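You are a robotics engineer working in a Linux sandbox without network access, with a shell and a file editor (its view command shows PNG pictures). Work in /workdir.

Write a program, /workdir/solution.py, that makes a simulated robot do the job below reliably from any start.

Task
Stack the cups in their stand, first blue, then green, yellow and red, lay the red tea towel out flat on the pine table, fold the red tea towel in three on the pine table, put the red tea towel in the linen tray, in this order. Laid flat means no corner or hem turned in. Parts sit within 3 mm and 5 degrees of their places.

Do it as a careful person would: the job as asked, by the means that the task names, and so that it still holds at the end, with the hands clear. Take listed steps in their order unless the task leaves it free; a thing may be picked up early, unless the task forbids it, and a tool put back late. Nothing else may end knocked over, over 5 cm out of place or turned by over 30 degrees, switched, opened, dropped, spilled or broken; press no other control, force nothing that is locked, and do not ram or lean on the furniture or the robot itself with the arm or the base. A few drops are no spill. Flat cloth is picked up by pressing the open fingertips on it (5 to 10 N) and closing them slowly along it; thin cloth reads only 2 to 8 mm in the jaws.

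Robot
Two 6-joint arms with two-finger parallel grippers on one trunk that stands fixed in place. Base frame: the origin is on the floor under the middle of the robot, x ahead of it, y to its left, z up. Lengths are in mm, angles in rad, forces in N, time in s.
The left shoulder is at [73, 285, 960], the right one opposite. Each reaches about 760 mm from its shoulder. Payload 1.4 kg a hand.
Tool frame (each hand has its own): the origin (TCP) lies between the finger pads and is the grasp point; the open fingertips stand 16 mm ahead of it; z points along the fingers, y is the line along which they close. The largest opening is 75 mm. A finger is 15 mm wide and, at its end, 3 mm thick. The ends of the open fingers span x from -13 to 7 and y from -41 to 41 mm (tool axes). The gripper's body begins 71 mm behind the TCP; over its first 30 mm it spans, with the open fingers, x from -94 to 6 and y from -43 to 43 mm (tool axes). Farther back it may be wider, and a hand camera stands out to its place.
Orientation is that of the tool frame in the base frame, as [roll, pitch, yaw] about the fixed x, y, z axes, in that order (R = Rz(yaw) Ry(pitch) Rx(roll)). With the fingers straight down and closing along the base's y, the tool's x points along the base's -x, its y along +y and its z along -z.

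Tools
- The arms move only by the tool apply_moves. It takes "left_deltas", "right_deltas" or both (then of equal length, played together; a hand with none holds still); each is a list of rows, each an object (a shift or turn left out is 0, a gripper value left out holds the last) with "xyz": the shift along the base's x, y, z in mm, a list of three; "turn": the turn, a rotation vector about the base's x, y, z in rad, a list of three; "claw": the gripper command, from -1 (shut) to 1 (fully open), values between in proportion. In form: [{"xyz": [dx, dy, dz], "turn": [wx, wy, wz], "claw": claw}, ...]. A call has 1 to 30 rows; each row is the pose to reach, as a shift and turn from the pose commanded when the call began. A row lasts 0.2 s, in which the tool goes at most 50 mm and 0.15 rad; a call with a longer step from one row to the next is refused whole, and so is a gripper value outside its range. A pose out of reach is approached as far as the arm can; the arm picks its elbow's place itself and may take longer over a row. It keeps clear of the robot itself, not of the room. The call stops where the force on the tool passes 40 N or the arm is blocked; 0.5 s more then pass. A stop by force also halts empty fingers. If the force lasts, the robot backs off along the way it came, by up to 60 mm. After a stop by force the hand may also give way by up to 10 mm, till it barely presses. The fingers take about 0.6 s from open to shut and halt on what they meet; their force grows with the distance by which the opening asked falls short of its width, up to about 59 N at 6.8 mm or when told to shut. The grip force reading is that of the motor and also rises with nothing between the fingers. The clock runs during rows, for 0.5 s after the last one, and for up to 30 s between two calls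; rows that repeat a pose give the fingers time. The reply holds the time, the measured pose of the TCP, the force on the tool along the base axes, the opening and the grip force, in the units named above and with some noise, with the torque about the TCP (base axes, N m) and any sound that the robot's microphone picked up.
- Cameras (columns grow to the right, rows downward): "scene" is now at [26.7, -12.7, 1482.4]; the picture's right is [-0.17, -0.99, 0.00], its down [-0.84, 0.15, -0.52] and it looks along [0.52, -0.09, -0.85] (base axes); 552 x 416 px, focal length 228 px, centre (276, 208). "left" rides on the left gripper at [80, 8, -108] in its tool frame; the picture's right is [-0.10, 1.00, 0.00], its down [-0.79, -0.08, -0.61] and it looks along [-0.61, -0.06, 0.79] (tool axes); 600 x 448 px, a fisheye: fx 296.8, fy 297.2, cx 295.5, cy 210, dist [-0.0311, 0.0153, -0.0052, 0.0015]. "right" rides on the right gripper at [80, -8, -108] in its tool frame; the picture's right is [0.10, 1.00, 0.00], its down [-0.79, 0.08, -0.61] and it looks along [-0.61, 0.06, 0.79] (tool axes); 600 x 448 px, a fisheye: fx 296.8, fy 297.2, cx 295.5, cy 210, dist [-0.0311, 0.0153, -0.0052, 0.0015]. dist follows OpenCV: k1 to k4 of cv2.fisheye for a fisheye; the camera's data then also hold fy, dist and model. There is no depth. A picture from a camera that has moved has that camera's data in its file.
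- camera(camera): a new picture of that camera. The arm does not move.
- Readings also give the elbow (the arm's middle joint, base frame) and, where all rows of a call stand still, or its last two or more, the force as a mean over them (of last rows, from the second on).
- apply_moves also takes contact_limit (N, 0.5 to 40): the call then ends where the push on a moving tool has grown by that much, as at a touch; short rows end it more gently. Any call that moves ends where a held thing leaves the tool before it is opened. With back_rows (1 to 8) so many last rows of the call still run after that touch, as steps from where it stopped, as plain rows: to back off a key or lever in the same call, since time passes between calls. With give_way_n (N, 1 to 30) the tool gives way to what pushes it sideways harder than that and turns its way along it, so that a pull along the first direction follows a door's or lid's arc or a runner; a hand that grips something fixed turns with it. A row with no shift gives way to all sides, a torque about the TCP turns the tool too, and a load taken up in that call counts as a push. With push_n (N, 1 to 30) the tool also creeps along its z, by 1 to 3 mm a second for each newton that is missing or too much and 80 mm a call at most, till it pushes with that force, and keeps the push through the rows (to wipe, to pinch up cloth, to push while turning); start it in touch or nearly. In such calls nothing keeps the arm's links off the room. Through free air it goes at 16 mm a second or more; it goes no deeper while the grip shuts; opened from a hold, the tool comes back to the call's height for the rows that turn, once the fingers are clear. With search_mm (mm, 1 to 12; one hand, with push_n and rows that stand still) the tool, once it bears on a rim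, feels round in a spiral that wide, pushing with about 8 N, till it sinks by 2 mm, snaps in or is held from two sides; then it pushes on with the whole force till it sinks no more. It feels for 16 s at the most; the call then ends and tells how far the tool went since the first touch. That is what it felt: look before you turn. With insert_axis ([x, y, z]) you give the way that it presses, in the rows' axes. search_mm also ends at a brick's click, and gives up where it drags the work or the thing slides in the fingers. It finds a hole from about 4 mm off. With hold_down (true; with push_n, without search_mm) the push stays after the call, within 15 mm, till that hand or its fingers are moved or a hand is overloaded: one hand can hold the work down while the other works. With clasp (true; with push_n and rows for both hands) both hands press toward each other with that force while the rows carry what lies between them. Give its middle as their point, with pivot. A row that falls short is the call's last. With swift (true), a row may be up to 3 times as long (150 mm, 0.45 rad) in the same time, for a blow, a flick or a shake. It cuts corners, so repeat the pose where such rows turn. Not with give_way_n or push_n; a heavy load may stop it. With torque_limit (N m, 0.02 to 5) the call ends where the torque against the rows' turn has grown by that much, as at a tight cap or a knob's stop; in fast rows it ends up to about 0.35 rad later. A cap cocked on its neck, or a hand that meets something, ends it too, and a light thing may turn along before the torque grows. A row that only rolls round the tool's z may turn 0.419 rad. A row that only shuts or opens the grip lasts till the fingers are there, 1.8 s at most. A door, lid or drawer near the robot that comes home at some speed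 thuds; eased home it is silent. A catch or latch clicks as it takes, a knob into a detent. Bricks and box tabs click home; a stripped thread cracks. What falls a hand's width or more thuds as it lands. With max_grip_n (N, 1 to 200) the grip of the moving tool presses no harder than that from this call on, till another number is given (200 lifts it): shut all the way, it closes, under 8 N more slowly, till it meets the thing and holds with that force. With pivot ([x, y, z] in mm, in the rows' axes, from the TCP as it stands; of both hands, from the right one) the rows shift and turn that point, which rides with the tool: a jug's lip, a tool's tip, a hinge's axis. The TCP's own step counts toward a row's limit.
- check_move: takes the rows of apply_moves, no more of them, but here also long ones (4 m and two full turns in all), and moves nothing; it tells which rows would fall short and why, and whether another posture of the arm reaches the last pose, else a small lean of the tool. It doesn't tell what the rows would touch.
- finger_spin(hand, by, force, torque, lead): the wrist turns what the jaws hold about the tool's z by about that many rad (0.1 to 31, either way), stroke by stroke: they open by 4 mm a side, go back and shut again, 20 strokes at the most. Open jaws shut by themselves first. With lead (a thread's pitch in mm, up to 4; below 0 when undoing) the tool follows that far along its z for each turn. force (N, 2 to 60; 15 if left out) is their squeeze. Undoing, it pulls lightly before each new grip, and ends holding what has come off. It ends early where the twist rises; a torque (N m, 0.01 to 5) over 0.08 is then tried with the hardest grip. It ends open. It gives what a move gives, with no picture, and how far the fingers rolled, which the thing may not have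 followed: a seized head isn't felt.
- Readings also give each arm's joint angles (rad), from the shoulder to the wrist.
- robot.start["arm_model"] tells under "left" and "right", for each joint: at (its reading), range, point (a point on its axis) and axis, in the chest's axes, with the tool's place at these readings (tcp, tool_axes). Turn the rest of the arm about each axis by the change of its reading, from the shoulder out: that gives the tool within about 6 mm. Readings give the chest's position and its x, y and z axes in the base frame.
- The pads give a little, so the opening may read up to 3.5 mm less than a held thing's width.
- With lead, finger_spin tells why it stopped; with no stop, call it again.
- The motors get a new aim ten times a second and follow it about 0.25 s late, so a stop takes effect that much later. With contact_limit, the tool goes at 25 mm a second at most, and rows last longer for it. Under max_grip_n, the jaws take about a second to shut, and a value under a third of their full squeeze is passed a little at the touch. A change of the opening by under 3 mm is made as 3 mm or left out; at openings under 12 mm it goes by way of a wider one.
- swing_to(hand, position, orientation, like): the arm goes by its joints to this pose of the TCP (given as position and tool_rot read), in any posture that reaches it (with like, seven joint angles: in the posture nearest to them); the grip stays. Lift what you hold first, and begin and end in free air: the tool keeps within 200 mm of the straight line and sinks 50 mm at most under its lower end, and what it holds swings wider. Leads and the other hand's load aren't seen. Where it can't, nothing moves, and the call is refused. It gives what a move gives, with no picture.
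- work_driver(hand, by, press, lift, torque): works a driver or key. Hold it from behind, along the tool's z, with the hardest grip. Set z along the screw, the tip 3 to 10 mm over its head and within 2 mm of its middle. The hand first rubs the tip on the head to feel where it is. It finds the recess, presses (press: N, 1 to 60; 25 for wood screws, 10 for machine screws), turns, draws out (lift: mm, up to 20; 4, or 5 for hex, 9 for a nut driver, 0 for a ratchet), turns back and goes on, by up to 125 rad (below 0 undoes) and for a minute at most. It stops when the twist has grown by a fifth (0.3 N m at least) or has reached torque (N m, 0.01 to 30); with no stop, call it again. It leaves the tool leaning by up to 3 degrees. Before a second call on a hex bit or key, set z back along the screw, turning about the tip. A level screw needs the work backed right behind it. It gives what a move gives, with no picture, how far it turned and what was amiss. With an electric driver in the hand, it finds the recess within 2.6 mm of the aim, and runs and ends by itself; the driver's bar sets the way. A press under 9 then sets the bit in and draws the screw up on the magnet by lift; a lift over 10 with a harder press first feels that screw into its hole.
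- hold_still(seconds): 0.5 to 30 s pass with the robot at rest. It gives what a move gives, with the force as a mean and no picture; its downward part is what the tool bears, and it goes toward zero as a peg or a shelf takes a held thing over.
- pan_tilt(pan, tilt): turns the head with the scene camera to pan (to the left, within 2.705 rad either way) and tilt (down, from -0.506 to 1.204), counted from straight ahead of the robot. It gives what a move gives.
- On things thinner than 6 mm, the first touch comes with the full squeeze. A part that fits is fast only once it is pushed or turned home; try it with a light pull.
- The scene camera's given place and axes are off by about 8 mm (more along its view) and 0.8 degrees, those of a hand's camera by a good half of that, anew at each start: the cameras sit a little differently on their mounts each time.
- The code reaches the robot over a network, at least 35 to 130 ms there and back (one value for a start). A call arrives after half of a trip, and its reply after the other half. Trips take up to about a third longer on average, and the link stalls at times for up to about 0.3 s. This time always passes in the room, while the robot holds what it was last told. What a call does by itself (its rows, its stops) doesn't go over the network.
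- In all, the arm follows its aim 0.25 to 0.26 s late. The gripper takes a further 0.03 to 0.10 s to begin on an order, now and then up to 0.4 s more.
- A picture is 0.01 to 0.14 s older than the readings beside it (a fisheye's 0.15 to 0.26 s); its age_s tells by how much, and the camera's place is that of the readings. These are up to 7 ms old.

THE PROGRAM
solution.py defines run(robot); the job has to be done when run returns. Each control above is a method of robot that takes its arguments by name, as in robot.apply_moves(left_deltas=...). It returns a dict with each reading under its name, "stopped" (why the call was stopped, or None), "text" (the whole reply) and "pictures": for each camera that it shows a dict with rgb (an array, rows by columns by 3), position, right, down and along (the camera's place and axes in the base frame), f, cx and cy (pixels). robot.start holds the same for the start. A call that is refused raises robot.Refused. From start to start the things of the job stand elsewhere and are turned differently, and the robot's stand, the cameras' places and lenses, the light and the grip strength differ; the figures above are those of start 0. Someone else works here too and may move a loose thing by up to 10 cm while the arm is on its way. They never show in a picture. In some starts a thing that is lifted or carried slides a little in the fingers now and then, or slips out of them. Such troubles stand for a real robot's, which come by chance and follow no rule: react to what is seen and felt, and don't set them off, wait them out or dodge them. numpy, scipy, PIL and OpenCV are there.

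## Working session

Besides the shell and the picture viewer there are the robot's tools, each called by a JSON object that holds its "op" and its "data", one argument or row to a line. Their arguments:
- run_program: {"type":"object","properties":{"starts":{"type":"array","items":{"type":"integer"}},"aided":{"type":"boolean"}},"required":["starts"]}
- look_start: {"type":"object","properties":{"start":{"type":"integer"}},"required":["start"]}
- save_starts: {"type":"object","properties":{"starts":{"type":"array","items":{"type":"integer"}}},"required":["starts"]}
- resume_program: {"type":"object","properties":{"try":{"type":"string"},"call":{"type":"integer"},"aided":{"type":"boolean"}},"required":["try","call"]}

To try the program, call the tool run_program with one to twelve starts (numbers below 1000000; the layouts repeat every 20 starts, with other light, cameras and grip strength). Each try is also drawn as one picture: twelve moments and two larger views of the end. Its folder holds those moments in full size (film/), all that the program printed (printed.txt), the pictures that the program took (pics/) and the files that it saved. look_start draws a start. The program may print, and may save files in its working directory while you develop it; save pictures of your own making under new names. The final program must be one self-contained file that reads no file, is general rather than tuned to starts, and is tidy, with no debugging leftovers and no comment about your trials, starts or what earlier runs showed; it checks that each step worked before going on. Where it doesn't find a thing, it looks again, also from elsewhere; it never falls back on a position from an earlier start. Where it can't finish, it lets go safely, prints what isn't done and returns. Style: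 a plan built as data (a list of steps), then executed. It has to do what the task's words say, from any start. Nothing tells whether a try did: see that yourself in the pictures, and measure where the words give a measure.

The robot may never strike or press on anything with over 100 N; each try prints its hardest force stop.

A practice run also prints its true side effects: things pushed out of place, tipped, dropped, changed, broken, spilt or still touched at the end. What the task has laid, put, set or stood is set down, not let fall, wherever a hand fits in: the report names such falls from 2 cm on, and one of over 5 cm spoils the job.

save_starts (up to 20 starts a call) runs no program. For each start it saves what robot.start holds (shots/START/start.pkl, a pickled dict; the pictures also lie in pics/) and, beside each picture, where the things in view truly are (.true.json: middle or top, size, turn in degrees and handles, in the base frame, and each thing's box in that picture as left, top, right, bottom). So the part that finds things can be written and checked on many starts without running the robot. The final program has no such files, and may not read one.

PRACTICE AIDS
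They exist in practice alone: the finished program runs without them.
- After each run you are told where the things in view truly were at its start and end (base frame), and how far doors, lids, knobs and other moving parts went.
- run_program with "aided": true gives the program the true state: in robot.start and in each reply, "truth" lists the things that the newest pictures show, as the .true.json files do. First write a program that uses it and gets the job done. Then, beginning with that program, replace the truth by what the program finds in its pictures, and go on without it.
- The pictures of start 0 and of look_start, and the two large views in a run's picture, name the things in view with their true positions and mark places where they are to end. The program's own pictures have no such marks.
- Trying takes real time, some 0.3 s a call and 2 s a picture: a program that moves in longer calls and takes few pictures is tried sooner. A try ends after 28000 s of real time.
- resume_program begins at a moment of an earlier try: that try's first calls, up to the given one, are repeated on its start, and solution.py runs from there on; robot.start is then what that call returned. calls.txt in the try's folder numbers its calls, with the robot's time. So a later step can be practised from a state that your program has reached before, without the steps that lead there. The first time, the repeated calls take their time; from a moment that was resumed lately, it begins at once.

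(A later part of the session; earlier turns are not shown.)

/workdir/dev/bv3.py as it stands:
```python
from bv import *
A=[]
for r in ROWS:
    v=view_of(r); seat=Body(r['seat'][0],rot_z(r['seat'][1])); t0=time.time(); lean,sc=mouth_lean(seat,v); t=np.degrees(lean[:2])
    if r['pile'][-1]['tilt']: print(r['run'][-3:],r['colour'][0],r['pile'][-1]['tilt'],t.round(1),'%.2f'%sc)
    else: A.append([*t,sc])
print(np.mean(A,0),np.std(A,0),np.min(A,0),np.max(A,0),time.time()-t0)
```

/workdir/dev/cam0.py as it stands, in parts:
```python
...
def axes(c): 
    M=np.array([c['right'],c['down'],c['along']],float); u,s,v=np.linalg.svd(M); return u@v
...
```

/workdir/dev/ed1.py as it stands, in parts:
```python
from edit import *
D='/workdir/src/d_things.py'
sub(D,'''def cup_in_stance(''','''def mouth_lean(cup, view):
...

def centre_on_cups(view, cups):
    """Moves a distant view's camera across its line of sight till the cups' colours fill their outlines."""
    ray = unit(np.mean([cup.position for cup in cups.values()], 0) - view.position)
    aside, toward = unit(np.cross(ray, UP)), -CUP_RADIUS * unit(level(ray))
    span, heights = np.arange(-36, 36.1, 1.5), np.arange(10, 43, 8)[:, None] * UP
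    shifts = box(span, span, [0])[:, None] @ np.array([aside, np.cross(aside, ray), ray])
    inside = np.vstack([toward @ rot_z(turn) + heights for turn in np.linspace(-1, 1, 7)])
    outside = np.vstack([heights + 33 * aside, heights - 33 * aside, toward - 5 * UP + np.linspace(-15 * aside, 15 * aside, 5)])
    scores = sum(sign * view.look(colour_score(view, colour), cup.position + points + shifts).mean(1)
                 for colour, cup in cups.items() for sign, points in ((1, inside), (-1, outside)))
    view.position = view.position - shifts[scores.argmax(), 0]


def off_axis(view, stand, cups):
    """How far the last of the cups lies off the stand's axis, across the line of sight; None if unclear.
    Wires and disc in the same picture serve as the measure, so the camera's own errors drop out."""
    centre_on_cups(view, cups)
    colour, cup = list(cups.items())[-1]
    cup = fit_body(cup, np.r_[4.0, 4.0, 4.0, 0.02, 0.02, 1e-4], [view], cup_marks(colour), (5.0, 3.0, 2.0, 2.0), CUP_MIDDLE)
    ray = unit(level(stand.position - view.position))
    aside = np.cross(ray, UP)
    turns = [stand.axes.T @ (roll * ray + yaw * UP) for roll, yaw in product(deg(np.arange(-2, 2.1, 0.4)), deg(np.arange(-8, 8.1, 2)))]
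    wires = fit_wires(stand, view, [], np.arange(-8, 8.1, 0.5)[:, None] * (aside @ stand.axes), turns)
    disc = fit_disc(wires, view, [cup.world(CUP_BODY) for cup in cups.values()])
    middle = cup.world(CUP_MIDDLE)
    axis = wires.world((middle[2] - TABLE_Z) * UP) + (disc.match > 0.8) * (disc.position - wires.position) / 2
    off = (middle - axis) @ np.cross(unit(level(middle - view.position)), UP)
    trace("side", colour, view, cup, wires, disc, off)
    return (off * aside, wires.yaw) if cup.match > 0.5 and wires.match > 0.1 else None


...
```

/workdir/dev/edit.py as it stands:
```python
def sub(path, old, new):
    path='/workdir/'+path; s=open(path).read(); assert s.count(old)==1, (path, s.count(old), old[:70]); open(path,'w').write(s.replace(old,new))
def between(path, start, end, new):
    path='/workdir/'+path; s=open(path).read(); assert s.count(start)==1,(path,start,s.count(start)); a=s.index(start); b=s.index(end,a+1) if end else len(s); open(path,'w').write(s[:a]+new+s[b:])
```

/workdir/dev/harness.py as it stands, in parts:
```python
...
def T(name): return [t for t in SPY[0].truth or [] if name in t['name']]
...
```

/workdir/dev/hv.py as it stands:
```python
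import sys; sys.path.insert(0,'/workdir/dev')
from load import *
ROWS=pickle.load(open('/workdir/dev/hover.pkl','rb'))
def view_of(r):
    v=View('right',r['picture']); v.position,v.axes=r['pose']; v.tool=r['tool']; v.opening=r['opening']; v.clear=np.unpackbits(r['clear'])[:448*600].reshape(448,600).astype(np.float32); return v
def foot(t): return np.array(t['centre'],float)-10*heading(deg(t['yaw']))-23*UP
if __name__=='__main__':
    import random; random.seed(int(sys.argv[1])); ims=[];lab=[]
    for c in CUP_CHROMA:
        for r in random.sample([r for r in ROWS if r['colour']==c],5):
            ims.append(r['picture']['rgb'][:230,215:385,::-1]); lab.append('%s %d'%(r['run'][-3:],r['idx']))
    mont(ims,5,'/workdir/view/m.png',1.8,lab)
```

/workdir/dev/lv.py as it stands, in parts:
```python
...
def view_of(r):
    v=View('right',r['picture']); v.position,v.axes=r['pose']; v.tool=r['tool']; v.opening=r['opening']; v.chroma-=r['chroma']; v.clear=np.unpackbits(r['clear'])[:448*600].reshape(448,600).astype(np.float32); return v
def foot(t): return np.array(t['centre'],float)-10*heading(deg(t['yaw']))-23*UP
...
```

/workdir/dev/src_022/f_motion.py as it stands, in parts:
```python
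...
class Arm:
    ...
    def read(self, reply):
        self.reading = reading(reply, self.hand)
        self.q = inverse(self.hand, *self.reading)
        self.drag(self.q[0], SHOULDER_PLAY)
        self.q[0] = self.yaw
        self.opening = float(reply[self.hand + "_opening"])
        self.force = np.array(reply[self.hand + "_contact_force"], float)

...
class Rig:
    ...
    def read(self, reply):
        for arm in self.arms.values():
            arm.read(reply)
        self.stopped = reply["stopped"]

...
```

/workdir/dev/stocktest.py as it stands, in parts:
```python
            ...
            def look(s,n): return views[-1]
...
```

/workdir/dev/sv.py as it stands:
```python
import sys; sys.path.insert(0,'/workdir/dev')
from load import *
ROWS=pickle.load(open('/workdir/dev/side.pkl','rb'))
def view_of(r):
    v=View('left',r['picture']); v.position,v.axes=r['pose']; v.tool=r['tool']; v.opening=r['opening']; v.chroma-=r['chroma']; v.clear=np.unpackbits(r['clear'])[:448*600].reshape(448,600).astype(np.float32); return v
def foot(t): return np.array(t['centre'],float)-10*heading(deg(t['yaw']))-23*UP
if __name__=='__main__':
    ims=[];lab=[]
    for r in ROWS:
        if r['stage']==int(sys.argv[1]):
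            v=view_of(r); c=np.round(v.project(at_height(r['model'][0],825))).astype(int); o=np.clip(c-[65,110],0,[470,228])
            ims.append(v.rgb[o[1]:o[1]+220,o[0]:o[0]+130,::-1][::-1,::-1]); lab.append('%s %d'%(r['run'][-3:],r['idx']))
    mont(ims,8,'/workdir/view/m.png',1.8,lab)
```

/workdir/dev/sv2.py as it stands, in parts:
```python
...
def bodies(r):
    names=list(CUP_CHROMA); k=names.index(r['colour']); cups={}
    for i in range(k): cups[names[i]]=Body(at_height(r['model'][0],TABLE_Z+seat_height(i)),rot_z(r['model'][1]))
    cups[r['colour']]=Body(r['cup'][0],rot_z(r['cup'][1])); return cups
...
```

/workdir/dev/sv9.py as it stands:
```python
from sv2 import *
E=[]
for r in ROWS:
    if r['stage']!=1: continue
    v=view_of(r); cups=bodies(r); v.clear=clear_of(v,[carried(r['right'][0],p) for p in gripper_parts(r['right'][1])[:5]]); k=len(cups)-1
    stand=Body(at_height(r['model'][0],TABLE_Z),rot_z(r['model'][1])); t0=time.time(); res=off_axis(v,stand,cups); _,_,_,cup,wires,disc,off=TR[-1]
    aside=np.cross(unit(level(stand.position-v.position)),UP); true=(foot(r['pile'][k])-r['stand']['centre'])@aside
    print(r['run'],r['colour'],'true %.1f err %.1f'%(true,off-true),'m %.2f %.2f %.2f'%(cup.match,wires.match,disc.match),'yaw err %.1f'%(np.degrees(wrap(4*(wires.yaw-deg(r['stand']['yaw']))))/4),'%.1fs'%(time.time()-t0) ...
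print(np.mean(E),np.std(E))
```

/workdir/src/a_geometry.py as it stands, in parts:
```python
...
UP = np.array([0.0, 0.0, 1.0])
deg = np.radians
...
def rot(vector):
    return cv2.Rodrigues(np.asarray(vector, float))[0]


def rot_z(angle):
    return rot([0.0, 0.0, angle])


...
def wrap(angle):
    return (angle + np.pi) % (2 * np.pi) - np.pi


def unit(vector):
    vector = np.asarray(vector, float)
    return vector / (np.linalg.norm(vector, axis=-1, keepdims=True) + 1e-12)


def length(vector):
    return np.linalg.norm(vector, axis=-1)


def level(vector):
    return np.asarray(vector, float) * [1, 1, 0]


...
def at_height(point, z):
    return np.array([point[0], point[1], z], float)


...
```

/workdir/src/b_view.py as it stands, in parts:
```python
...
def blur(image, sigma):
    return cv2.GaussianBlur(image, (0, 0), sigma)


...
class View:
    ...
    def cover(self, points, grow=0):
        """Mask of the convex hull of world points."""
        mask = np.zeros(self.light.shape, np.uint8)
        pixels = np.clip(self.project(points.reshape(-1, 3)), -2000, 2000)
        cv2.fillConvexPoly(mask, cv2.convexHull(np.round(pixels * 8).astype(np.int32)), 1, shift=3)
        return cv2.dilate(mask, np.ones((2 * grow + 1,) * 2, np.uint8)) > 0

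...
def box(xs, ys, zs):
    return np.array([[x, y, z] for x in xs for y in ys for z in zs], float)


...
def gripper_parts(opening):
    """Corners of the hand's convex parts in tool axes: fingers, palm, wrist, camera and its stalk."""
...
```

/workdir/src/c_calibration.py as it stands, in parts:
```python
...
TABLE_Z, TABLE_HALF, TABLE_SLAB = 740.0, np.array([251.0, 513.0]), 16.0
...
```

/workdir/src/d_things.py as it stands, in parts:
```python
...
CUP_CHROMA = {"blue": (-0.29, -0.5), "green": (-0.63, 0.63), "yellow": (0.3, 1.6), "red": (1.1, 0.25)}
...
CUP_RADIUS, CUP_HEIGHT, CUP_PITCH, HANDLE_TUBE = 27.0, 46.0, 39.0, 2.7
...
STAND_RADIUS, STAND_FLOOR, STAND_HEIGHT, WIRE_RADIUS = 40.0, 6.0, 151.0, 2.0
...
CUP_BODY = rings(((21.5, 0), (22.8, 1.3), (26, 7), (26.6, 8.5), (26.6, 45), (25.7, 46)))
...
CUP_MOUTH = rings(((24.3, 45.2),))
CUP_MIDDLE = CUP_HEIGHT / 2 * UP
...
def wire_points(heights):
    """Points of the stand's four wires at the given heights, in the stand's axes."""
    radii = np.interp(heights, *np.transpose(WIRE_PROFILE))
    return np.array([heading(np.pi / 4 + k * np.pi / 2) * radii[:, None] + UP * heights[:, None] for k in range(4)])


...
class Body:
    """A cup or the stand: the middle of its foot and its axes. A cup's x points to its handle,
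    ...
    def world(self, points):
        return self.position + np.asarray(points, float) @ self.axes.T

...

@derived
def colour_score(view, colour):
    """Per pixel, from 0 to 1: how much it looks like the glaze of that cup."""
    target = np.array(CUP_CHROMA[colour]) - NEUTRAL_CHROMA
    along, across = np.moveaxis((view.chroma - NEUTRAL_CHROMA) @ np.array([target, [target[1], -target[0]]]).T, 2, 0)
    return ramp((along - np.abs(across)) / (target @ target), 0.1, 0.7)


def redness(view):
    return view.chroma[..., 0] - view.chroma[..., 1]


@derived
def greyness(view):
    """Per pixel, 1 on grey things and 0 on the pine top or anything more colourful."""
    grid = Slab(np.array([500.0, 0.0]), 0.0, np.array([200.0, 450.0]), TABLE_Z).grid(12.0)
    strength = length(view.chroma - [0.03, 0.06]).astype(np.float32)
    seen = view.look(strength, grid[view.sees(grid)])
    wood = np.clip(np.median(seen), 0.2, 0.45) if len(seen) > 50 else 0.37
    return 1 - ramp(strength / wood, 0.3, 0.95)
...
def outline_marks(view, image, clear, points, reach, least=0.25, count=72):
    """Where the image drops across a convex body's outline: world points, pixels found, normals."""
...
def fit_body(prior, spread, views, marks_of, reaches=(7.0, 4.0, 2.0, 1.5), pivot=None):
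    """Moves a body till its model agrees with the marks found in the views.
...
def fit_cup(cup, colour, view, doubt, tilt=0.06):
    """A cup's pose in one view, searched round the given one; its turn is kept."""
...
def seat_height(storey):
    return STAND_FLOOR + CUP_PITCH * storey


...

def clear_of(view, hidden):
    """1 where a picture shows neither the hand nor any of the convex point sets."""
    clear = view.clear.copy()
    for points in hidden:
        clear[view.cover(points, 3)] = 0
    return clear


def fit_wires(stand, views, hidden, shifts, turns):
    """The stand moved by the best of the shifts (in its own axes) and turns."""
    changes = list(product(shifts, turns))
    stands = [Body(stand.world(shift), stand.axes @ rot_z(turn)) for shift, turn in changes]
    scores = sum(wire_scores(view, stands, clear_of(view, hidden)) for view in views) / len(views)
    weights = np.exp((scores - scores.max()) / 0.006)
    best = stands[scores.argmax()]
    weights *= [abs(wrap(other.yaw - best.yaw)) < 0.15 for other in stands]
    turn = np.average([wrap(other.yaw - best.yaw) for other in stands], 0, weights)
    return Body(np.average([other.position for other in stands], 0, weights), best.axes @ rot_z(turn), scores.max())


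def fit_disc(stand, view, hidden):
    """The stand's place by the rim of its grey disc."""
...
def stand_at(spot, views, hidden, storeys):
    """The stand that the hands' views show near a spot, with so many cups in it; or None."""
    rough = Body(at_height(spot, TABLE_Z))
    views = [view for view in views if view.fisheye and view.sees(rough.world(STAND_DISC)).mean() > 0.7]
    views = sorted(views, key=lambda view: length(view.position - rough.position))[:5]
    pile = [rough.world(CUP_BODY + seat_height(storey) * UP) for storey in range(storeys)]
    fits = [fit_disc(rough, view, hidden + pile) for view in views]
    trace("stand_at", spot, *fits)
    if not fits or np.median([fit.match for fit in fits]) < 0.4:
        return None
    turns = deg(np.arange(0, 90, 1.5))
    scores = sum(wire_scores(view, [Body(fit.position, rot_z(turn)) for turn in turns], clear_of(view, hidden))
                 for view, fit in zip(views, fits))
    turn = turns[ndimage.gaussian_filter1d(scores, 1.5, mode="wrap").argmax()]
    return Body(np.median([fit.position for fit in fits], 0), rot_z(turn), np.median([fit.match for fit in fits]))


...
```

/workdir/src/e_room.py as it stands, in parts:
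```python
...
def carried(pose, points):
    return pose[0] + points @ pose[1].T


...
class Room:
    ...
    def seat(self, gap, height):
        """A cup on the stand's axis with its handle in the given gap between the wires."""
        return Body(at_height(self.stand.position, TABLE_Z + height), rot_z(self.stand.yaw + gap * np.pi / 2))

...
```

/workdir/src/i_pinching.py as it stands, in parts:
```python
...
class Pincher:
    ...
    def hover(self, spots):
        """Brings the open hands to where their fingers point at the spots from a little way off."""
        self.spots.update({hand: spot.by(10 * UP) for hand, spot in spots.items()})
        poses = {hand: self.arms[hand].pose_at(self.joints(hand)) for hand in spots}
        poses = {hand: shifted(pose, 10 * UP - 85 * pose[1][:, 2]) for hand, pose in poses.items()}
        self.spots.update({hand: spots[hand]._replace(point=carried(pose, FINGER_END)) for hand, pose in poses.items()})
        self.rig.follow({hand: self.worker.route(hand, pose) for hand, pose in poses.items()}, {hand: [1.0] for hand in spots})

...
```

```bash
cd /workdir/dev; sed -i "s#D='/workdir/src/d_things.py'#D='src/d_things.py'#" ed1.py; python3 ed1.py; python3 sv9.py; python3 bv3.py
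```

```text
040_start161 blue true -0.2 err -2.1 m 0.88 0.36 0.81 yaw err -0.1 0.5s
040_start161 green true 0.3 err 1.4 m 0.42 0.31 0.86 yaw err 0.2 0.5s
040_start161 yellow true -0.6 err 3.4 m 0.78 0.25 0.94 yaw err 1.4 0.4s
040_start161 red true -1.9 err 2.1 m 0.90 0.29 0.88 yaw err -8.7 0.5s
040_start162 blue true 2.3 err 0.7 m 0.30 0.27 0.27 yaw err -0.0 0.5s
040_start162 green true 3.2 err 0.5 m 0.16 0.36 0.65 yaw err 0.1 0.5s
040_start162 yellow true 3.2 err -0.9 m 0.78 0.31 0.62 yaw err -2.1 0.5s
040_start162 red true 3.5 err -3.0 m 0.78 0.33 0.43 yaw err 6.9 0.4s
040_start164 blue true -0.3 err -1.2 m 0.47 0.42 0.94 yaw err 0.9 0.4s
040_start164 green true 1.0 err 0.4 m 0.82 0.32 0.98 yaw err 3.1 0.5s
040_start164 yellow true 1.7 err 0.8 m 0.57 0.38 0.98 yaw err -0.2 0.5s
040_start164 red true 0.6 err 1.5 m 0.92 0.33 0.96 yaw err -0.1 0.5s
040_start166 blue true 0.1 err 1.4 m 0.86 0.37 1.00 yaw err 0.5 0.4s
040_start166 green true -2.9 err -0.0 m 0.46 0.27 0.89 yaw err -6.4 0.4s
040_start166 yellow true -3.9 err 0.1 m 0.84 0.31 0.96 yaw err -8.9 0.4s
040_start166 red true -0.8 err 2.8 m 0.97 0.32 0.98 yaw err -3.4 0.4s
040_start172 blue true -1.5 err -0.9 m 0.28 0.38 0.96 yaw err 0.0 0.4s
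040_start172 green true -2.4 err 0.5 m 0.82 0.39 0.93 yaw err -1.2 0.4s
040_start172 yellow true -0.3 err -0.3 m 0.91 0.38 0.98 yaw err -2.8 0.4s
040_start172 red true -3.3 err -0.2 m 0.91 0.38 0.96 yaw err 5.9 0.6s
0.34564966328807495 1.5170700538008997
142 b 7 [3. 0.] 0.99
142 g 6 [3. 0.] 0.98
142 y 11 [6. 0.] 0.98
142 r 11 [7.5 0. ] 1.00
144 b 7 [4.5 0. ] 0.99
144 g 6 [3. 0.] 0.99
144 y 5 [1.5 0. ] 0.98
144 r 27 [24.  9.] 0.82
149 y 180 [1.5 0. ] 0.75
172 r 9 [ 6. -3.] 1.00
[-2.76  0.    0.95] [0.78 0.   0.04] [-4.5   0.    0.86] [-1.5  0.   1. ] 0.7781689167022705
```

```bash
cd /workdir/dev; cat > ed2.py <<'E'
from edit import *
D='src/d_things.py'
between(D,'@derived\ndef thin_things','def clear_of(','''@derived
def shades(view):
    return np.dstack([view.light, 0.5 * view.chroma])


def wire_scores(view, stands, hidden, inside=()):
    """For each candidate pose of the stand, how well its wires lie on thin strips in the picture.
    Convex point sets may hide any wire or, inside the stand, only the far ones."""
    wires = wire_points(np.arange(14.0, STAND_HEIGHT, 4.0)).reshape(-1, 3)
    points, sight = np.array([stand.world(wires) for stand in stands]), stands[0].position - view.position
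    aside, flank = unit(np.cross(sight, UP)), WIRE_RADIUS + 1.2 * length(sight) / view.focal[0]
    left, *middle, right = (view.look(shades(view), points + off * aside) for off in (-flank, -1.2, 0, 1.2, flank))
    strip = length(np.mean(middle, 0) - (left + right) / 2) - 0.5 * length(left - right)
    near = wires @ stands[0].axes.T @ level(sight) < 0
    shown = np.where(near, view.look(clear_of(view, hidden), points), view.look(clear_of(view, [*hidden, *inside]), points))
    return (np.clip(strip, -0.1, 0.35) * shown).mean(1)


''')
between(D,'def fit_wires(','def centre_on_cups(','''def fit_wires(stand, view, hidden, inside, shifts, turns):
    """The stand moved by the best of the shifts and turns, which are given in its own axes."""
    changes = np.array(list(product(shifts, turns)))
    scores = wire_scores(view, [Body(stand.world(shift), stand.axes @ rot(turn)) for shift, turn in changes], hidden, inside)
    shift, turn = np.average(changes, 0, np.exp((scores - scores.max()) / 0.0025))
    return Body(stand.world(shift), stand.axes @ rot(turn), scores.max())


''')
sub(D,'''    wires = fit_wires(stand, view, [], np.arange(-8, 8.1, 0.5)[:, None] * (aside @ stand.axes), turns)
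    disc = fit_disc(wires, view, [cup.world(CUP_BODY) for cup in cups.values()])''','''    inside = [other.world(CUP_BODY) for other in cups.values()]
    wires = fit_wires(stand, view, [], inside, np.arange(-8, 8.1, 0.4)[:, None] * (aside @ stand.axes), turns)
    disc = fit_disc(wires, view, inside)''')
sub(D,'''(5.0, 3.0, 2.0, 2.0), CUP_MIDDLE)''','''(9.0, 5.0, 3.0, 2.0), CUP_MIDDLE)''')
sub(D,'''for turn in turns], clear_of(view, hidden))''','''for turn in turns], hidden, pile)''')
E
python3 ed2.py; python3 sv9.py; python3 - <<'E'
import pickle
r=pickle.load(open('/workdir/dev/hover.pkl','rb')); print(len(r),{k:v for k,v in r[5].items() if k not in('picture','clear')})
E
```

```text
040_start161 blue true -0.2 err -1.2 m 0.91 0.11 0.92 yaw err -0.6 0.9s
040_start161 green true 0.3 err 2.1 m 0.58 0.11 0.96 yaw err -0.0 0.6s
040_start161 yellow true -0.6 err 1.9 m 0.81 0.07 0.94 yaw err -2.9 0.9s
040_start161 red true -1.9 err 0.6 m 0.90 0.07 0.94 yaw err 0.1 0.9s
040_start162 blue true 2.3 err 2.1 m 0.28 0.09 0.19 yaw err -0.0 0.7s
040_start162 green true 3.2 err 1.0 m 0.89 0.16 0.65 yaw err 0.0 0.8s
040_start162 yellow true 3.2 err 0.4 m 0.76 0.16 0.62 yaw err -0.6 0.8s
040_start162 red true 3.5 err -1.3 m 0.73 0.11 0.37 yaw err -5.5 0.8s
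040_start164 blue true -0.3 err -1.2 m 0.62 0.12 0.94 yaw err 1.0 0.8s
040_start164 green true 1.0 err -0.2 m 0.82 0.11 1.00 yaw err 1.2 0.7s
040_start164 yellow true 1.7 err 0.8 m 0.76 0.15 0.98 yaw err -0.2 0.7s
040_start164 red true 0.6 err 1.0 m 0.89 0.15 0.96 yaw err -0.2 0.8s
040_start166 blue true 0.1 err 1.3 m 0.89 0.11 1.00 yaw err 1.0 0.8s
040_start166 green true -2.9 err 0.1 m 0.83 0.08 0.98 yaw err -1.6 0.7s
040_start166 yellow true -3.9 err 0.1 m 0.89 0.11 0.98 yaw err -0.4 0.7s
040_start166 red true -0.8 err 0.1 m 0.95 0.10 1.00 yaw err -0.9 0.6s
040_start172 blue true -1.5 err -0.6 m 0.77 0.12 0.96 yaw err -0.0 0.8s
040_start172 green true -2.4 err 0.7 m 0.82 0.10 0.93 yaw err -1.0 0.7s
040_start172 yellow true -0.3 err 1.5 m 0.91 0.11 0.96 yaw err -0.9 0.8s
040_start172 red true -3.3 err 2.4 m 0.91 0.10 0.96 yaw err 3.1 0.8s
0.5711852260022259 1.0829806151959898
257 {'run': '031_start100', 'idx': 122, 'colour': 'yellow', 'gap': 1, 'held': array([ 661.5, -488.8,  914.4]), 'prior': array([ 660.1, -490.2,  740. ]), 'prior_yaw': np.float64(2.234021442552742), 'old': array([ 659.7, -488.4,  740. ]), 'grip': array([44.5,  0.7, 30.2]), 'pitch': array([ 0.5, -0.8, -0. ]), 'stand': {'name': 'wire cup stand', 'centre': [657.0, -487.0, 815.0], 'size': [80.0, 80.0, 151.0], 'yaw': 39.0, 'tilt': 0, 'foot_top_z': [740.0, 891.0]}, 'cup': {'name': 'stacking cup', 'centre': [652.0, -479.0, 937.0], 'size': [74.0, 54.0, 46.0], 'yaw': 129.0, 'tilt': 1, 'foot_top_z': [913.0, 960.0]}, 'pile': [{'name': 'stacking cup', 'centre': [650.0, -481.0, 769.0], 'size': [74.0, 54.0, 46.0], 'yaw': 137.0, 'tilt': 0, 'foot_top_z': [746.0, 792.0]}, {'name': 'stacking cup', 'centre': [652.0, -480.0, 808.0], 'size': [74.0, 54.0, 46.0], 'yaw': 128.0, 'tilt': 0, 'foot_top_z': [785.0, 831.0]}], 'pose':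 (array([ 537.70810131, -348.6688601 ,  940.03481349]), array([[ 0.74491935,  0.02630472,  0.66663575],
       [ 0.66311068,  0.08065777, -0.74416299],
       [-0.07334436,  0.99639469,  0.04264059]])), 'tool': (array([ 632.91785637, -454.34191107,  944.20848286]), array([[-0.35978558,  0.78261781,  0.50799971],
       [ 0.45379738,  0.62250149, -0.63762044],
       [-0.81524369,  0.0011223 , -0.57911697]])), 'opening': 4.8}
```

```bash
cd /workdir/dev; cat > sv10.py <<'E'
from sv2 import *
E=[]
for r in ROWS:
    if r['stage'] not in (1,2): continue
    v=view_of(r); cups=bodies(r); v.clear=clear_of(v,[carried(r['right'][0],p) for p in gripper_parts(r['right'][1])[:5]]); k=len(cups)-1
    stand=Body(at_height(r['model'][0],TABLE_Z),rot_z(r['model'][1])); t0=time.time(); res=off_axis(v,stand,cups); _,colour,_,cup,wires,disc,off=TR[-1]
    aside=np.cross(unit(level(stand.position-v.position)),UP); true=(foot(r['pile'][k])-r['stand']['centre'])@aside; out=[]
    lin=blur(v.rgb.astype(np.float32),.45); lin/=np.percentile(lin[v.cover(cup.world(CUP_BODY),6)],90)
    for img,reach in((None,0),(-v.light,(2.5,2.)),(-lin.mean(2),(2.5,2.)),(-lin[...,2] if colour!='blue' else -lin[...,0],(2.5,2.)),(-lin[...,2] if colour!='blue' else -lin[...,0],(4,2.5,2.))):
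        c=cup
        if img is not None:
            def marks(view,b,reach): return outline_marks(view,img,view.clear,b.world(CUP_BODY),reach,.1,96)
            c=fit_body(cup,np.r_[2,2,2,.01,.01,1e-4],[v],marks,reach,CUP_MIDDLE)
        m=c.world(CUP_MIDDLE); a=np.cross(unit(level(m-v.position)),UP); w=(m-wires.world((m[2]-TABLE_Z)*UP))@a; d=(disc.position-wires.position)@a*(disc.match>.8)
        out+=[w-true,w-d/2-true,w-d-true]
    E.append(out)
    if r['stage']==1: print(r['run'][-3:],r['colour'][0],np.round(out,1))
print(np.mean(E,0));print(np.std(E,0)); print(np.median(np.abs(E-np.median(E,0)),0)*1.48)
E
python3 sv10.py
```

```text
161 b [-1.2 -1.2 -1.1 -0.6 -0.5 -0.5 -0.6 -0.6 -0.6 -1.4 -1.4 -1.4 -3.8 -3.8 -3.7]
161 g [2.2 2.1 2.  1.6 1.5 1.4 1.4 1.3 1.2 1.4 1.3 1.2 1.3 1.2 1.1]
161 y [1.2 1.9 2.6 1.  1.6 2.3 0.6 1.3 1.9 0.9 1.6 2.2 0.9 1.5 2.2]
161 r [ 0.8  0.6  0.4  0.2 -0.1 -0.3 -0.  -0.3 -0.5 -0.1 -0.3 -0.5 -0.1 -0.3 -0.6]
162 b [2.1 2.1 2.1 2.5 2.5 2.5 2.4 2.4 2.4 2.4 2.4 2.4 2.5 2.5 2.5]
162 g [ 1.   1.   1.  -0.  -0.  -0.  -0.3 -0.3 -0.3 -0.3 -0.3 -0.3 -0.4 -0.4 -0.4]
162 y [ 0.4  0.4  0.4 -0.7 -0.7 -0.7 -1.1 -1.1 -1.1 -0.9 -0.9 -0.9 -1.  -1.  -1. ]
162 r [-1.3 -1.3 -1.3 -1.5 -1.5 -1.5 -1.7 -1.7 -1.7 -1.7 -1.7 -1.7 -1.6 -1.6 -1.6]
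164 b [-1.1 -1.2 -1.3  0.8  0.7  0.6  1.1  1.   0.9 -0.7 -0.9 -1.   1.   0.9  0.8]
164 g [-0.  -0.2 -0.4  0.1 -0.1 -0.3  0.1 -0.1 -0.3  0.3  0.1 -0.1  0.3  0.1 -0.1]
164 y [ 0.4  0.8  1.1 -0.3 -0.   0.3 -0.7 -0.3 -0.  -0.5 -0.1  0.2 -0.6 -0.3  0.1]
164 r [ 0.6  1.   1.4 -0.2  0.2  0.6 -0.5 -0.1  0.3 -0.4 -0.   0.4 -0.5 -0.1  0.3]
166 b [ 1.8  1.3  0.8  0.8  0.2 -0.3  0.5 -0.  -0.5  0.5 -0.  -0.5  0.4 -0.1 -0.6]
166 g [-0.2  0.1  0.5  0.8  1.1  1.5 -0.4 -0.1  0.3  0.3  0.6  1.  -3.6 -3.3 -2.9]
166 y [ 0.1  0.1  0.1 -1.9 -1.9 -1.9 -0.7 -0.7 -0.7 -1.6 -1.7 -1.7 -2.  -2.  -2. ]
166 r [-0.1  0.1  0.3 -1.  -0.8 -0.7 -1.3 -1.1 -1.  -1.3 -1.1 -0.9 -1.3 -1.1 -1. ]
172 b [-0.3 -0.6 -0.9  1.9  1.6  1.4  1.7  1.4  1.1  1.5  1.2  0.9  1.7  1.4  1.1]
172 g [1.1 0.7 0.3 1.7 1.4 1.  1.6 1.2 0.8 1.6 1.2 0.9 1.7 1.3 1. ]
172 y [1.8 1.5 1.2 1.8 1.5 1.2 1.6 1.3 1.  1.3 1.  0.7 1.3 1.  0.7]
172 r [ 3.   2.4  1.7  2.1  1.4  0.8  1.3  0.7 -0.   1.4  0.7  0.   1.2  0.5 -0.2]
[ 0.82  0.67  0.52  0.48  0.34  0.19  0.27  0.13 -0.02  0.22  0.07 -0.08 -0.07 -0.22 -0.37]
[1.82 1.41 1.17 1.9  1.5  1.25 1.86 1.44 1.17 1.85 1.45 1.21 2.14 1.78 1.57]
[1.01 1.05 0.96 1.59 1.48 1.32 1.57 1.41 1.16 1.65 1.44 1.31 1.92 1.7  1.34]
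```

```bash
cd /workdir/dev; cat > hv5.py <<'E'
from hv import *
E=[];M=[]
for r in ROWS[::2]:
    v=view_of(r); k=len(r['pile']); yaw=r['prior_yaw']; seat=Body(at_height(r['prior'],TABLE_Z),rot_z(yaw+r['gap']*np.pi/2)); held=Body(r['held'],seat.axes)
    k=list(CUP_CHROMA).index(r['colour']); pile=[seat.world(CUP_BODY+seat_height(i)*UP) for i in range(k)]
    true=seat.axes.T@(np.array(r['stand']['centre'])-foot(r['cup'])); t0=time.time()
    if length(true[:2])>12: continue
    st=fit_wires(seat,v,[held.world(CUP_BODY)],pile,box(np.arange(-9,9.1,1.5),np.arange(-9,9.1,.5),[0]),deg(np.arange(-6,6.1,1.5))[:,None]*UP)
    e=seat.axes.T@(st.position-held.position)-true; old=seat.axes.T@(r['old']-held.position)-true
    E.append([k,*e[:2],np.degrees(wrap(4*(st.yaw-deg(r['stand']['yaw']))))/4,st.match,*old[:2],np.degrees(wrap(4*(seat.yaw-deg(r['stand']['yaw']))))/4])
    away=Body(seat.world([0,25,0]),seat.axes)
    if len(M)<30: M.append(fit_wires(away,v,[held.world(CUP_BODY)],pile,box(np.arange(-9,9.1,1.5),np.arange(-9,9.1,.5),[0]),deg(np.arange(-6,6.1,3))[:,None]*UP).match)
E=np.array(E)
for k in range(4): e=E[E[:,0]==k]; print(k,len(e),np.median(e,0),1.48*np.median(np.abs(e-np.median(e,0)),0),e.std(0),e[:,4].min())
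print(np.sort(M),time.time()-t0)
E
python3 hv5.py
```

```text
0 52 [ 0.   -1.64  0.46 -1.49  0.1  -0.09  0.86 -1.  ] [0.   2.29 2.15 2.56 0.02 1.43 1.18 1.48] [0.   2.36 2.01 2.88 0.02 2.01 1.36 1.35] 0.05567767098546028
1 18 [ 1.   -0.64  1.02 -2.46  0.09 -0.44  0.54 -1.  ] [0.   2.05 1.12 2.01 0.   1.88 0.59 0.74] [0.   2.39 1.97 2.08 0.01 2.99 1.01 1.51] 0.0457887127995491
2 22 [ 2.   -2.1   1.65 -4.78  0.07 -0.06  0.19 -1.  ] [0.   1.35 2.27 1.56 0.01 1.43 1.18 1.48] [0.   1.39 2.32 2.93 0.01 2.71 1.22 1.32] 0.03528066352009773
3 37 [ 3.   -1.78  1.81 -3.42  0.04  0.25  1.39 -1.  ] [0.   2.28 1.9  2.44 0.01 2.33 2.32 1.48] [0.   2.9  2.2  2.82 0.01 3.3  2.39 0.95] 0.02647903375327587
[-0.   -0.   -0.    0.    0.01  0.01  0.02  0.02  0.02  0.02  0.02  0.02  0.02  0.02  0.02  0.02  0.02  0.04  0.04  0.04  0.05  0.06  0.06  0.06  0.06  0.07  0.07  0.07  0.07  0.09] 0.4984397888183594
```

```bash
cd /workdir/dev; cat > ed3.py <<'E'
from edit import *
D='src/d_things.py'
old=open('/workdir/src_bak_040/d_things.py').read()
between(D,'@derived\ndef shades','def clear_of(',old[old.index('@derived\ndef thin_things'):old.index('def clear_of(')]+'''def distant_wire_scores(view, stands, inside):
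    """The same for a view in which a wire is but a strip of two or three pixels; cups inside hide the far wires."""
    wires, shades = wire_points(np.arange(14.0, STAND_HEIGHT, 4.0)).reshape(-1, 3), np.dstack([view.light, view.chroma / 2])
    points, sight = np.array([stand.world(wires) for stand in stands]), stands[0].position - view.position
    aside, flank = unit(np.cross(sight, UP)), WIRE_RADIUS + 1.2 * length(sight) / view.focal[0]
    left, *middle, right = (view.look(shades, points + off * aside) for off in (-flank, -1.2, 0, 1.2, flank))
    strip = length(np.mean(middle, 0) - (left + right) / 2) - length(left - right) / 2
    near = wires @ stands[0].axes.T @ level(sight) < 0
    shown = np.where(near, view.look(view.clear, points), view.look(clear_of(view, inside), points))
    return (np.clip(2.5 * strip, -0.25, 0.9) * shown).mean(1)


''')
between(D,'def fit_wires(','def centre_on_cups(','''def fit_wires(stand, shifts, turns, scores_of):
    """The stand moved by the best of the shifts and turns, which are given in its own axes."""
    changes = np.array(list(product(shifts, turns)))
    scores = scores_of([Body(stand.world(shift), stand.axes @ rot(turn)) for shift, turn in changes])
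    shift, turn = np.average(changes, 0, np.exp((scores - scores.max()) / 0.006))
    return Body(stand.world(shift), stand.axes @ rot(turn), scores.max())


''')
sub(D,'''    wires = fit_wires(stand, view, [], inside, np.arange(-8, 8.1, 0.4)[:, None] * (aside @ stand.axes), turns)
''','''    shifts = np.arange(-8, 8.1, 0.4)[:, None] * (aside @ stand.axes)
    wires = fit_wires(stand, shifts, turns, lambda stands: distant_wire_scores(view, stands, inside))
''')
sub(D,'''for turn in turns], hidden, pile)''','''for turn in turns], clear_of(view, hidden))''')
E
python3 ed3.py; cat > hv5.py <<'E'
from hv import *
E=[];M=[]
for r in ROWS:
    v=view_of(r); yaw=r['prior_yaw']; seat=Body(at_height(r['prior'],TABLE_Z),rot_z(yaw+r['gap']*np.pi/2)); held=Body(r['held'],seat.axes)
    k=list(CUP_CHROMA).index(r['colour'])
    if not k or len(r['pile'])<k or r['pile'][k-1]['tilt']>1: continue
    top=Body(seat.world(seat_height(k-1)*UP),seat.axes); name=list(CUP_CHROMA)[k-1]
    true=seat.axes.T@(foot(r['pile'][k-1])-foot(r['cup'])); t0=time.time()
    if length(true[:2])>12: continue
    v.clear=clear_of(v,[held.world(CUP_BODY)])
    c=fit_cup(top,name,v,10.,.03); e=seat.axes.T@(c.world(CUP_HEIGHT*UP)-held.position)-true
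    old=seat.axes.T@(r['old']-held.position)-seat.axes.T@(np.array(r['stand']['centre'])-foot(r['cup']))
    E.append([k,*e[:2],c.match,*old[:2]])
E=np.array(E)
for k in range(1,4): e=E[E[:,0]==k]; print(k,len(e),np.median(e,0),1.48*np.median(np.abs(e-np.median(e,0)),0),e.std(0),np.sort(e[:,3])[:5])
E
python3 hv5.py; python3 -c "
from hv import *
for r in ROWS[:400:25]: print(r['run'],r['colour'],r['gap'],np.degrees(r['prior_yaw']).round(),r['cup']['yaw'],r['stand']['yaw'])"
```

```text
1 34 [ 1.   -0.07  0.29  0.92 -0.7   0.44] [0.   1.58 1.33 0.04 1.55 0.76] [0.   2.1  1.38 0.05 2.73 1.09] [0.81 0.82 0.82 0.85 0.86]
2 40 [2.   1.23 0.47 0.86 0.1  0.19] [0.   2.11 1.02 0.04 1.42 1.18] [0.   2.16 1.35 0.04 2.49 1.23] [0.75 0.79 0.79 0.79 0.8 ]
3 61 [ 3.    4.5   1.45  0.89 -0.11  0.61] [0.   5.12 2.09 0.01 1.82 1.67] [0.   3.49 3.1  0.02 2.9  2.44] [0.83 0.84 0.86 0.86 0.86]
031_start100 blue 1 128.0 127.0 39.0
031_start102 blue 2 195.0 -165.0 106.0
031_start105 yellow 2 205.0 -155.0 -154.0
031_start113 red 1 156.0 156.0 66.0
032_start127 blue 2 200.0 -161.0 -160.0
032_start131 blue 1 165.0 165.0 167.0
032_start135 yellow 2 219.0 -141.0 129.0
039_start141 blue 2 182.0 -178.0 -85.0
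039_start143 red 2 185.0 -175.0 6.0
039_start148 yellow 2 166.0 166.0 -14.0
039_start151 blue 1 165.0 166.0 167.0
```

```bash
cd /workdir/dev; cat > hv5.py <<'E'
from hv import *
E=[];M=[]
for r in ROWS[::2]:
    v=view_of(r); seat=Body(at_height(r['prior'],TABLE_Z),rot_z(r['prior_yaw'])); held=Body(r['held'],seat.axes)
    k=list(CUP_CHROMA).index(r['colour'])
    if len(r['pile'])<k or (k and r['pile'][k-1]['tilt']>1): continue
    true=seat.axes.T@(np.array(r['stand']['centre'])-foot(r['cup']))
    if length(true[:2])>12: continue
    pile=[seat.world(CUP_BODY+seat_height(i)*UP) for i in range(k)]; row=[k]; sh=box(np.arange(-9,9.1,1.5),np.arange(-9,9.1,.5),[0]); tu=deg(np.arange(-6,6.1,1.5))[:,None]*UP
    clear=clear_of(v,[held.world(CUP_BODY)]+[seat.world(CUP_MOUTH+seat_height(k-1)*UP)]*(k>0)); v.clear=clear_of(v,[held.world(CUP_BODY)])
    for f,t in((lambda s:wire_scores(v,s,clear),tu if not k else tu[4:5]),(lambda s:wire_scores(v,s,clear),tu),(lambda s:distant_wire_scores(v,s,pile),tu)):
        st=fit_wires(seat,sh,t,f); e=seat.axes.T@(st.position-held.position)-true; row+=[*e[:2],np.degrees(wrap(4*(st.yaw-deg(r['stand']['yaw']))))/4]
    e=[0,0]
    if k:
        c=fit_cup(Body(seat.world(seat_height(k-1)*UP),seat.axes),list(CUP_CHROMA)[k-1],v,10.,.03); e=seat.axes.T@(c.world(CUP_HEIGHT*UP)-held.position-foot(r['pile'][k-1])+foot(r['cup']))
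    E.append(row+[*e[:2]])
E=np.array(E)
for k in range(4): e=E[E[:,0]==k][:,1:]; print(k,len(e),'med',np.median(e,0),'\n     sd ',e.std(0))
E
python3 hv5.py
```

```text
0 52 med [-0.16 -0.85 -1.6  -0.16 -0.85 -1.6   2.39 -0.7  -1.48  0.    0.  ] 
     sd  [2.36 1.02 1.53 2.36 1.02 1.53 2.01 1.5  2.8  0.   0.  ]
1 16 med [ 0.21 -0.21 -1.   -0.73 -0.4  -0.97  1.11 -1.36 -2.53  0.49 -0.19] 
     sd  [2.98 1.05 1.6  2.59 0.75 1.   2.67 1.35 2.12 2.5  0.96]
2 21 med [ 0.19 -0.33 -1.    0.3  -0.21 -0.32  1.35 -2.17 -4.53 -2.56 -0.04] 
     sd  [2.8  0.72 1.34 2.58 0.78 0.9  1.68 1.84 3.06 1.91 0.63]
3 30 med [-3.44 -0.81 -1.   -3.46 -0.08  1.1   1.55 -1.87 -4.38 -6.12 -0.62] 
     sd  [4.03 1.5  0.94 4.37 1.27 2.   3.42 1.95 3.41 1.93 0.72]
```

```bash
cd /workdir; ls; wc -l src/*.py; cat dev/build.sh; ls runs | tail -20
```

```text
__pycache__
dev
pics
runs
shots
solution.py
src
src_bak_030
src_bak_031
src_bak_032
src_bak_039
src_bak_040
start0
view
   147 src/a_geometry.py
   176 src/b_view.py
   239 src/c_calibration.py
   525 src/d_things.py
   112 src/e_room.py
   173 src/f_motion.py
   164 src/g_worker.py
   431 src/h_cups.py
   243 src/i_pinching.py
    90 src/j_outline.py
   423 src/k_towel.py
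    55 src/l_plan.py
  2778 total
#!/bin/bash
# build.sh experiment.py... : sources + harness + experiment
cd /workdir; cat src/[a-y]*.py dev/harness.py "$@" > solution.py; python3 -m py_compile solution.py && wc -l solution.py
037_start138
038_start103
039_start140
039_start141
039_start142
039_start143
039_start144
039_start145
039_start146
039_start147
039_start148
039_start149
039_start150
039_start151
040_start160
040_start161
040_start162
040_start164
040_start166
040_start172
```

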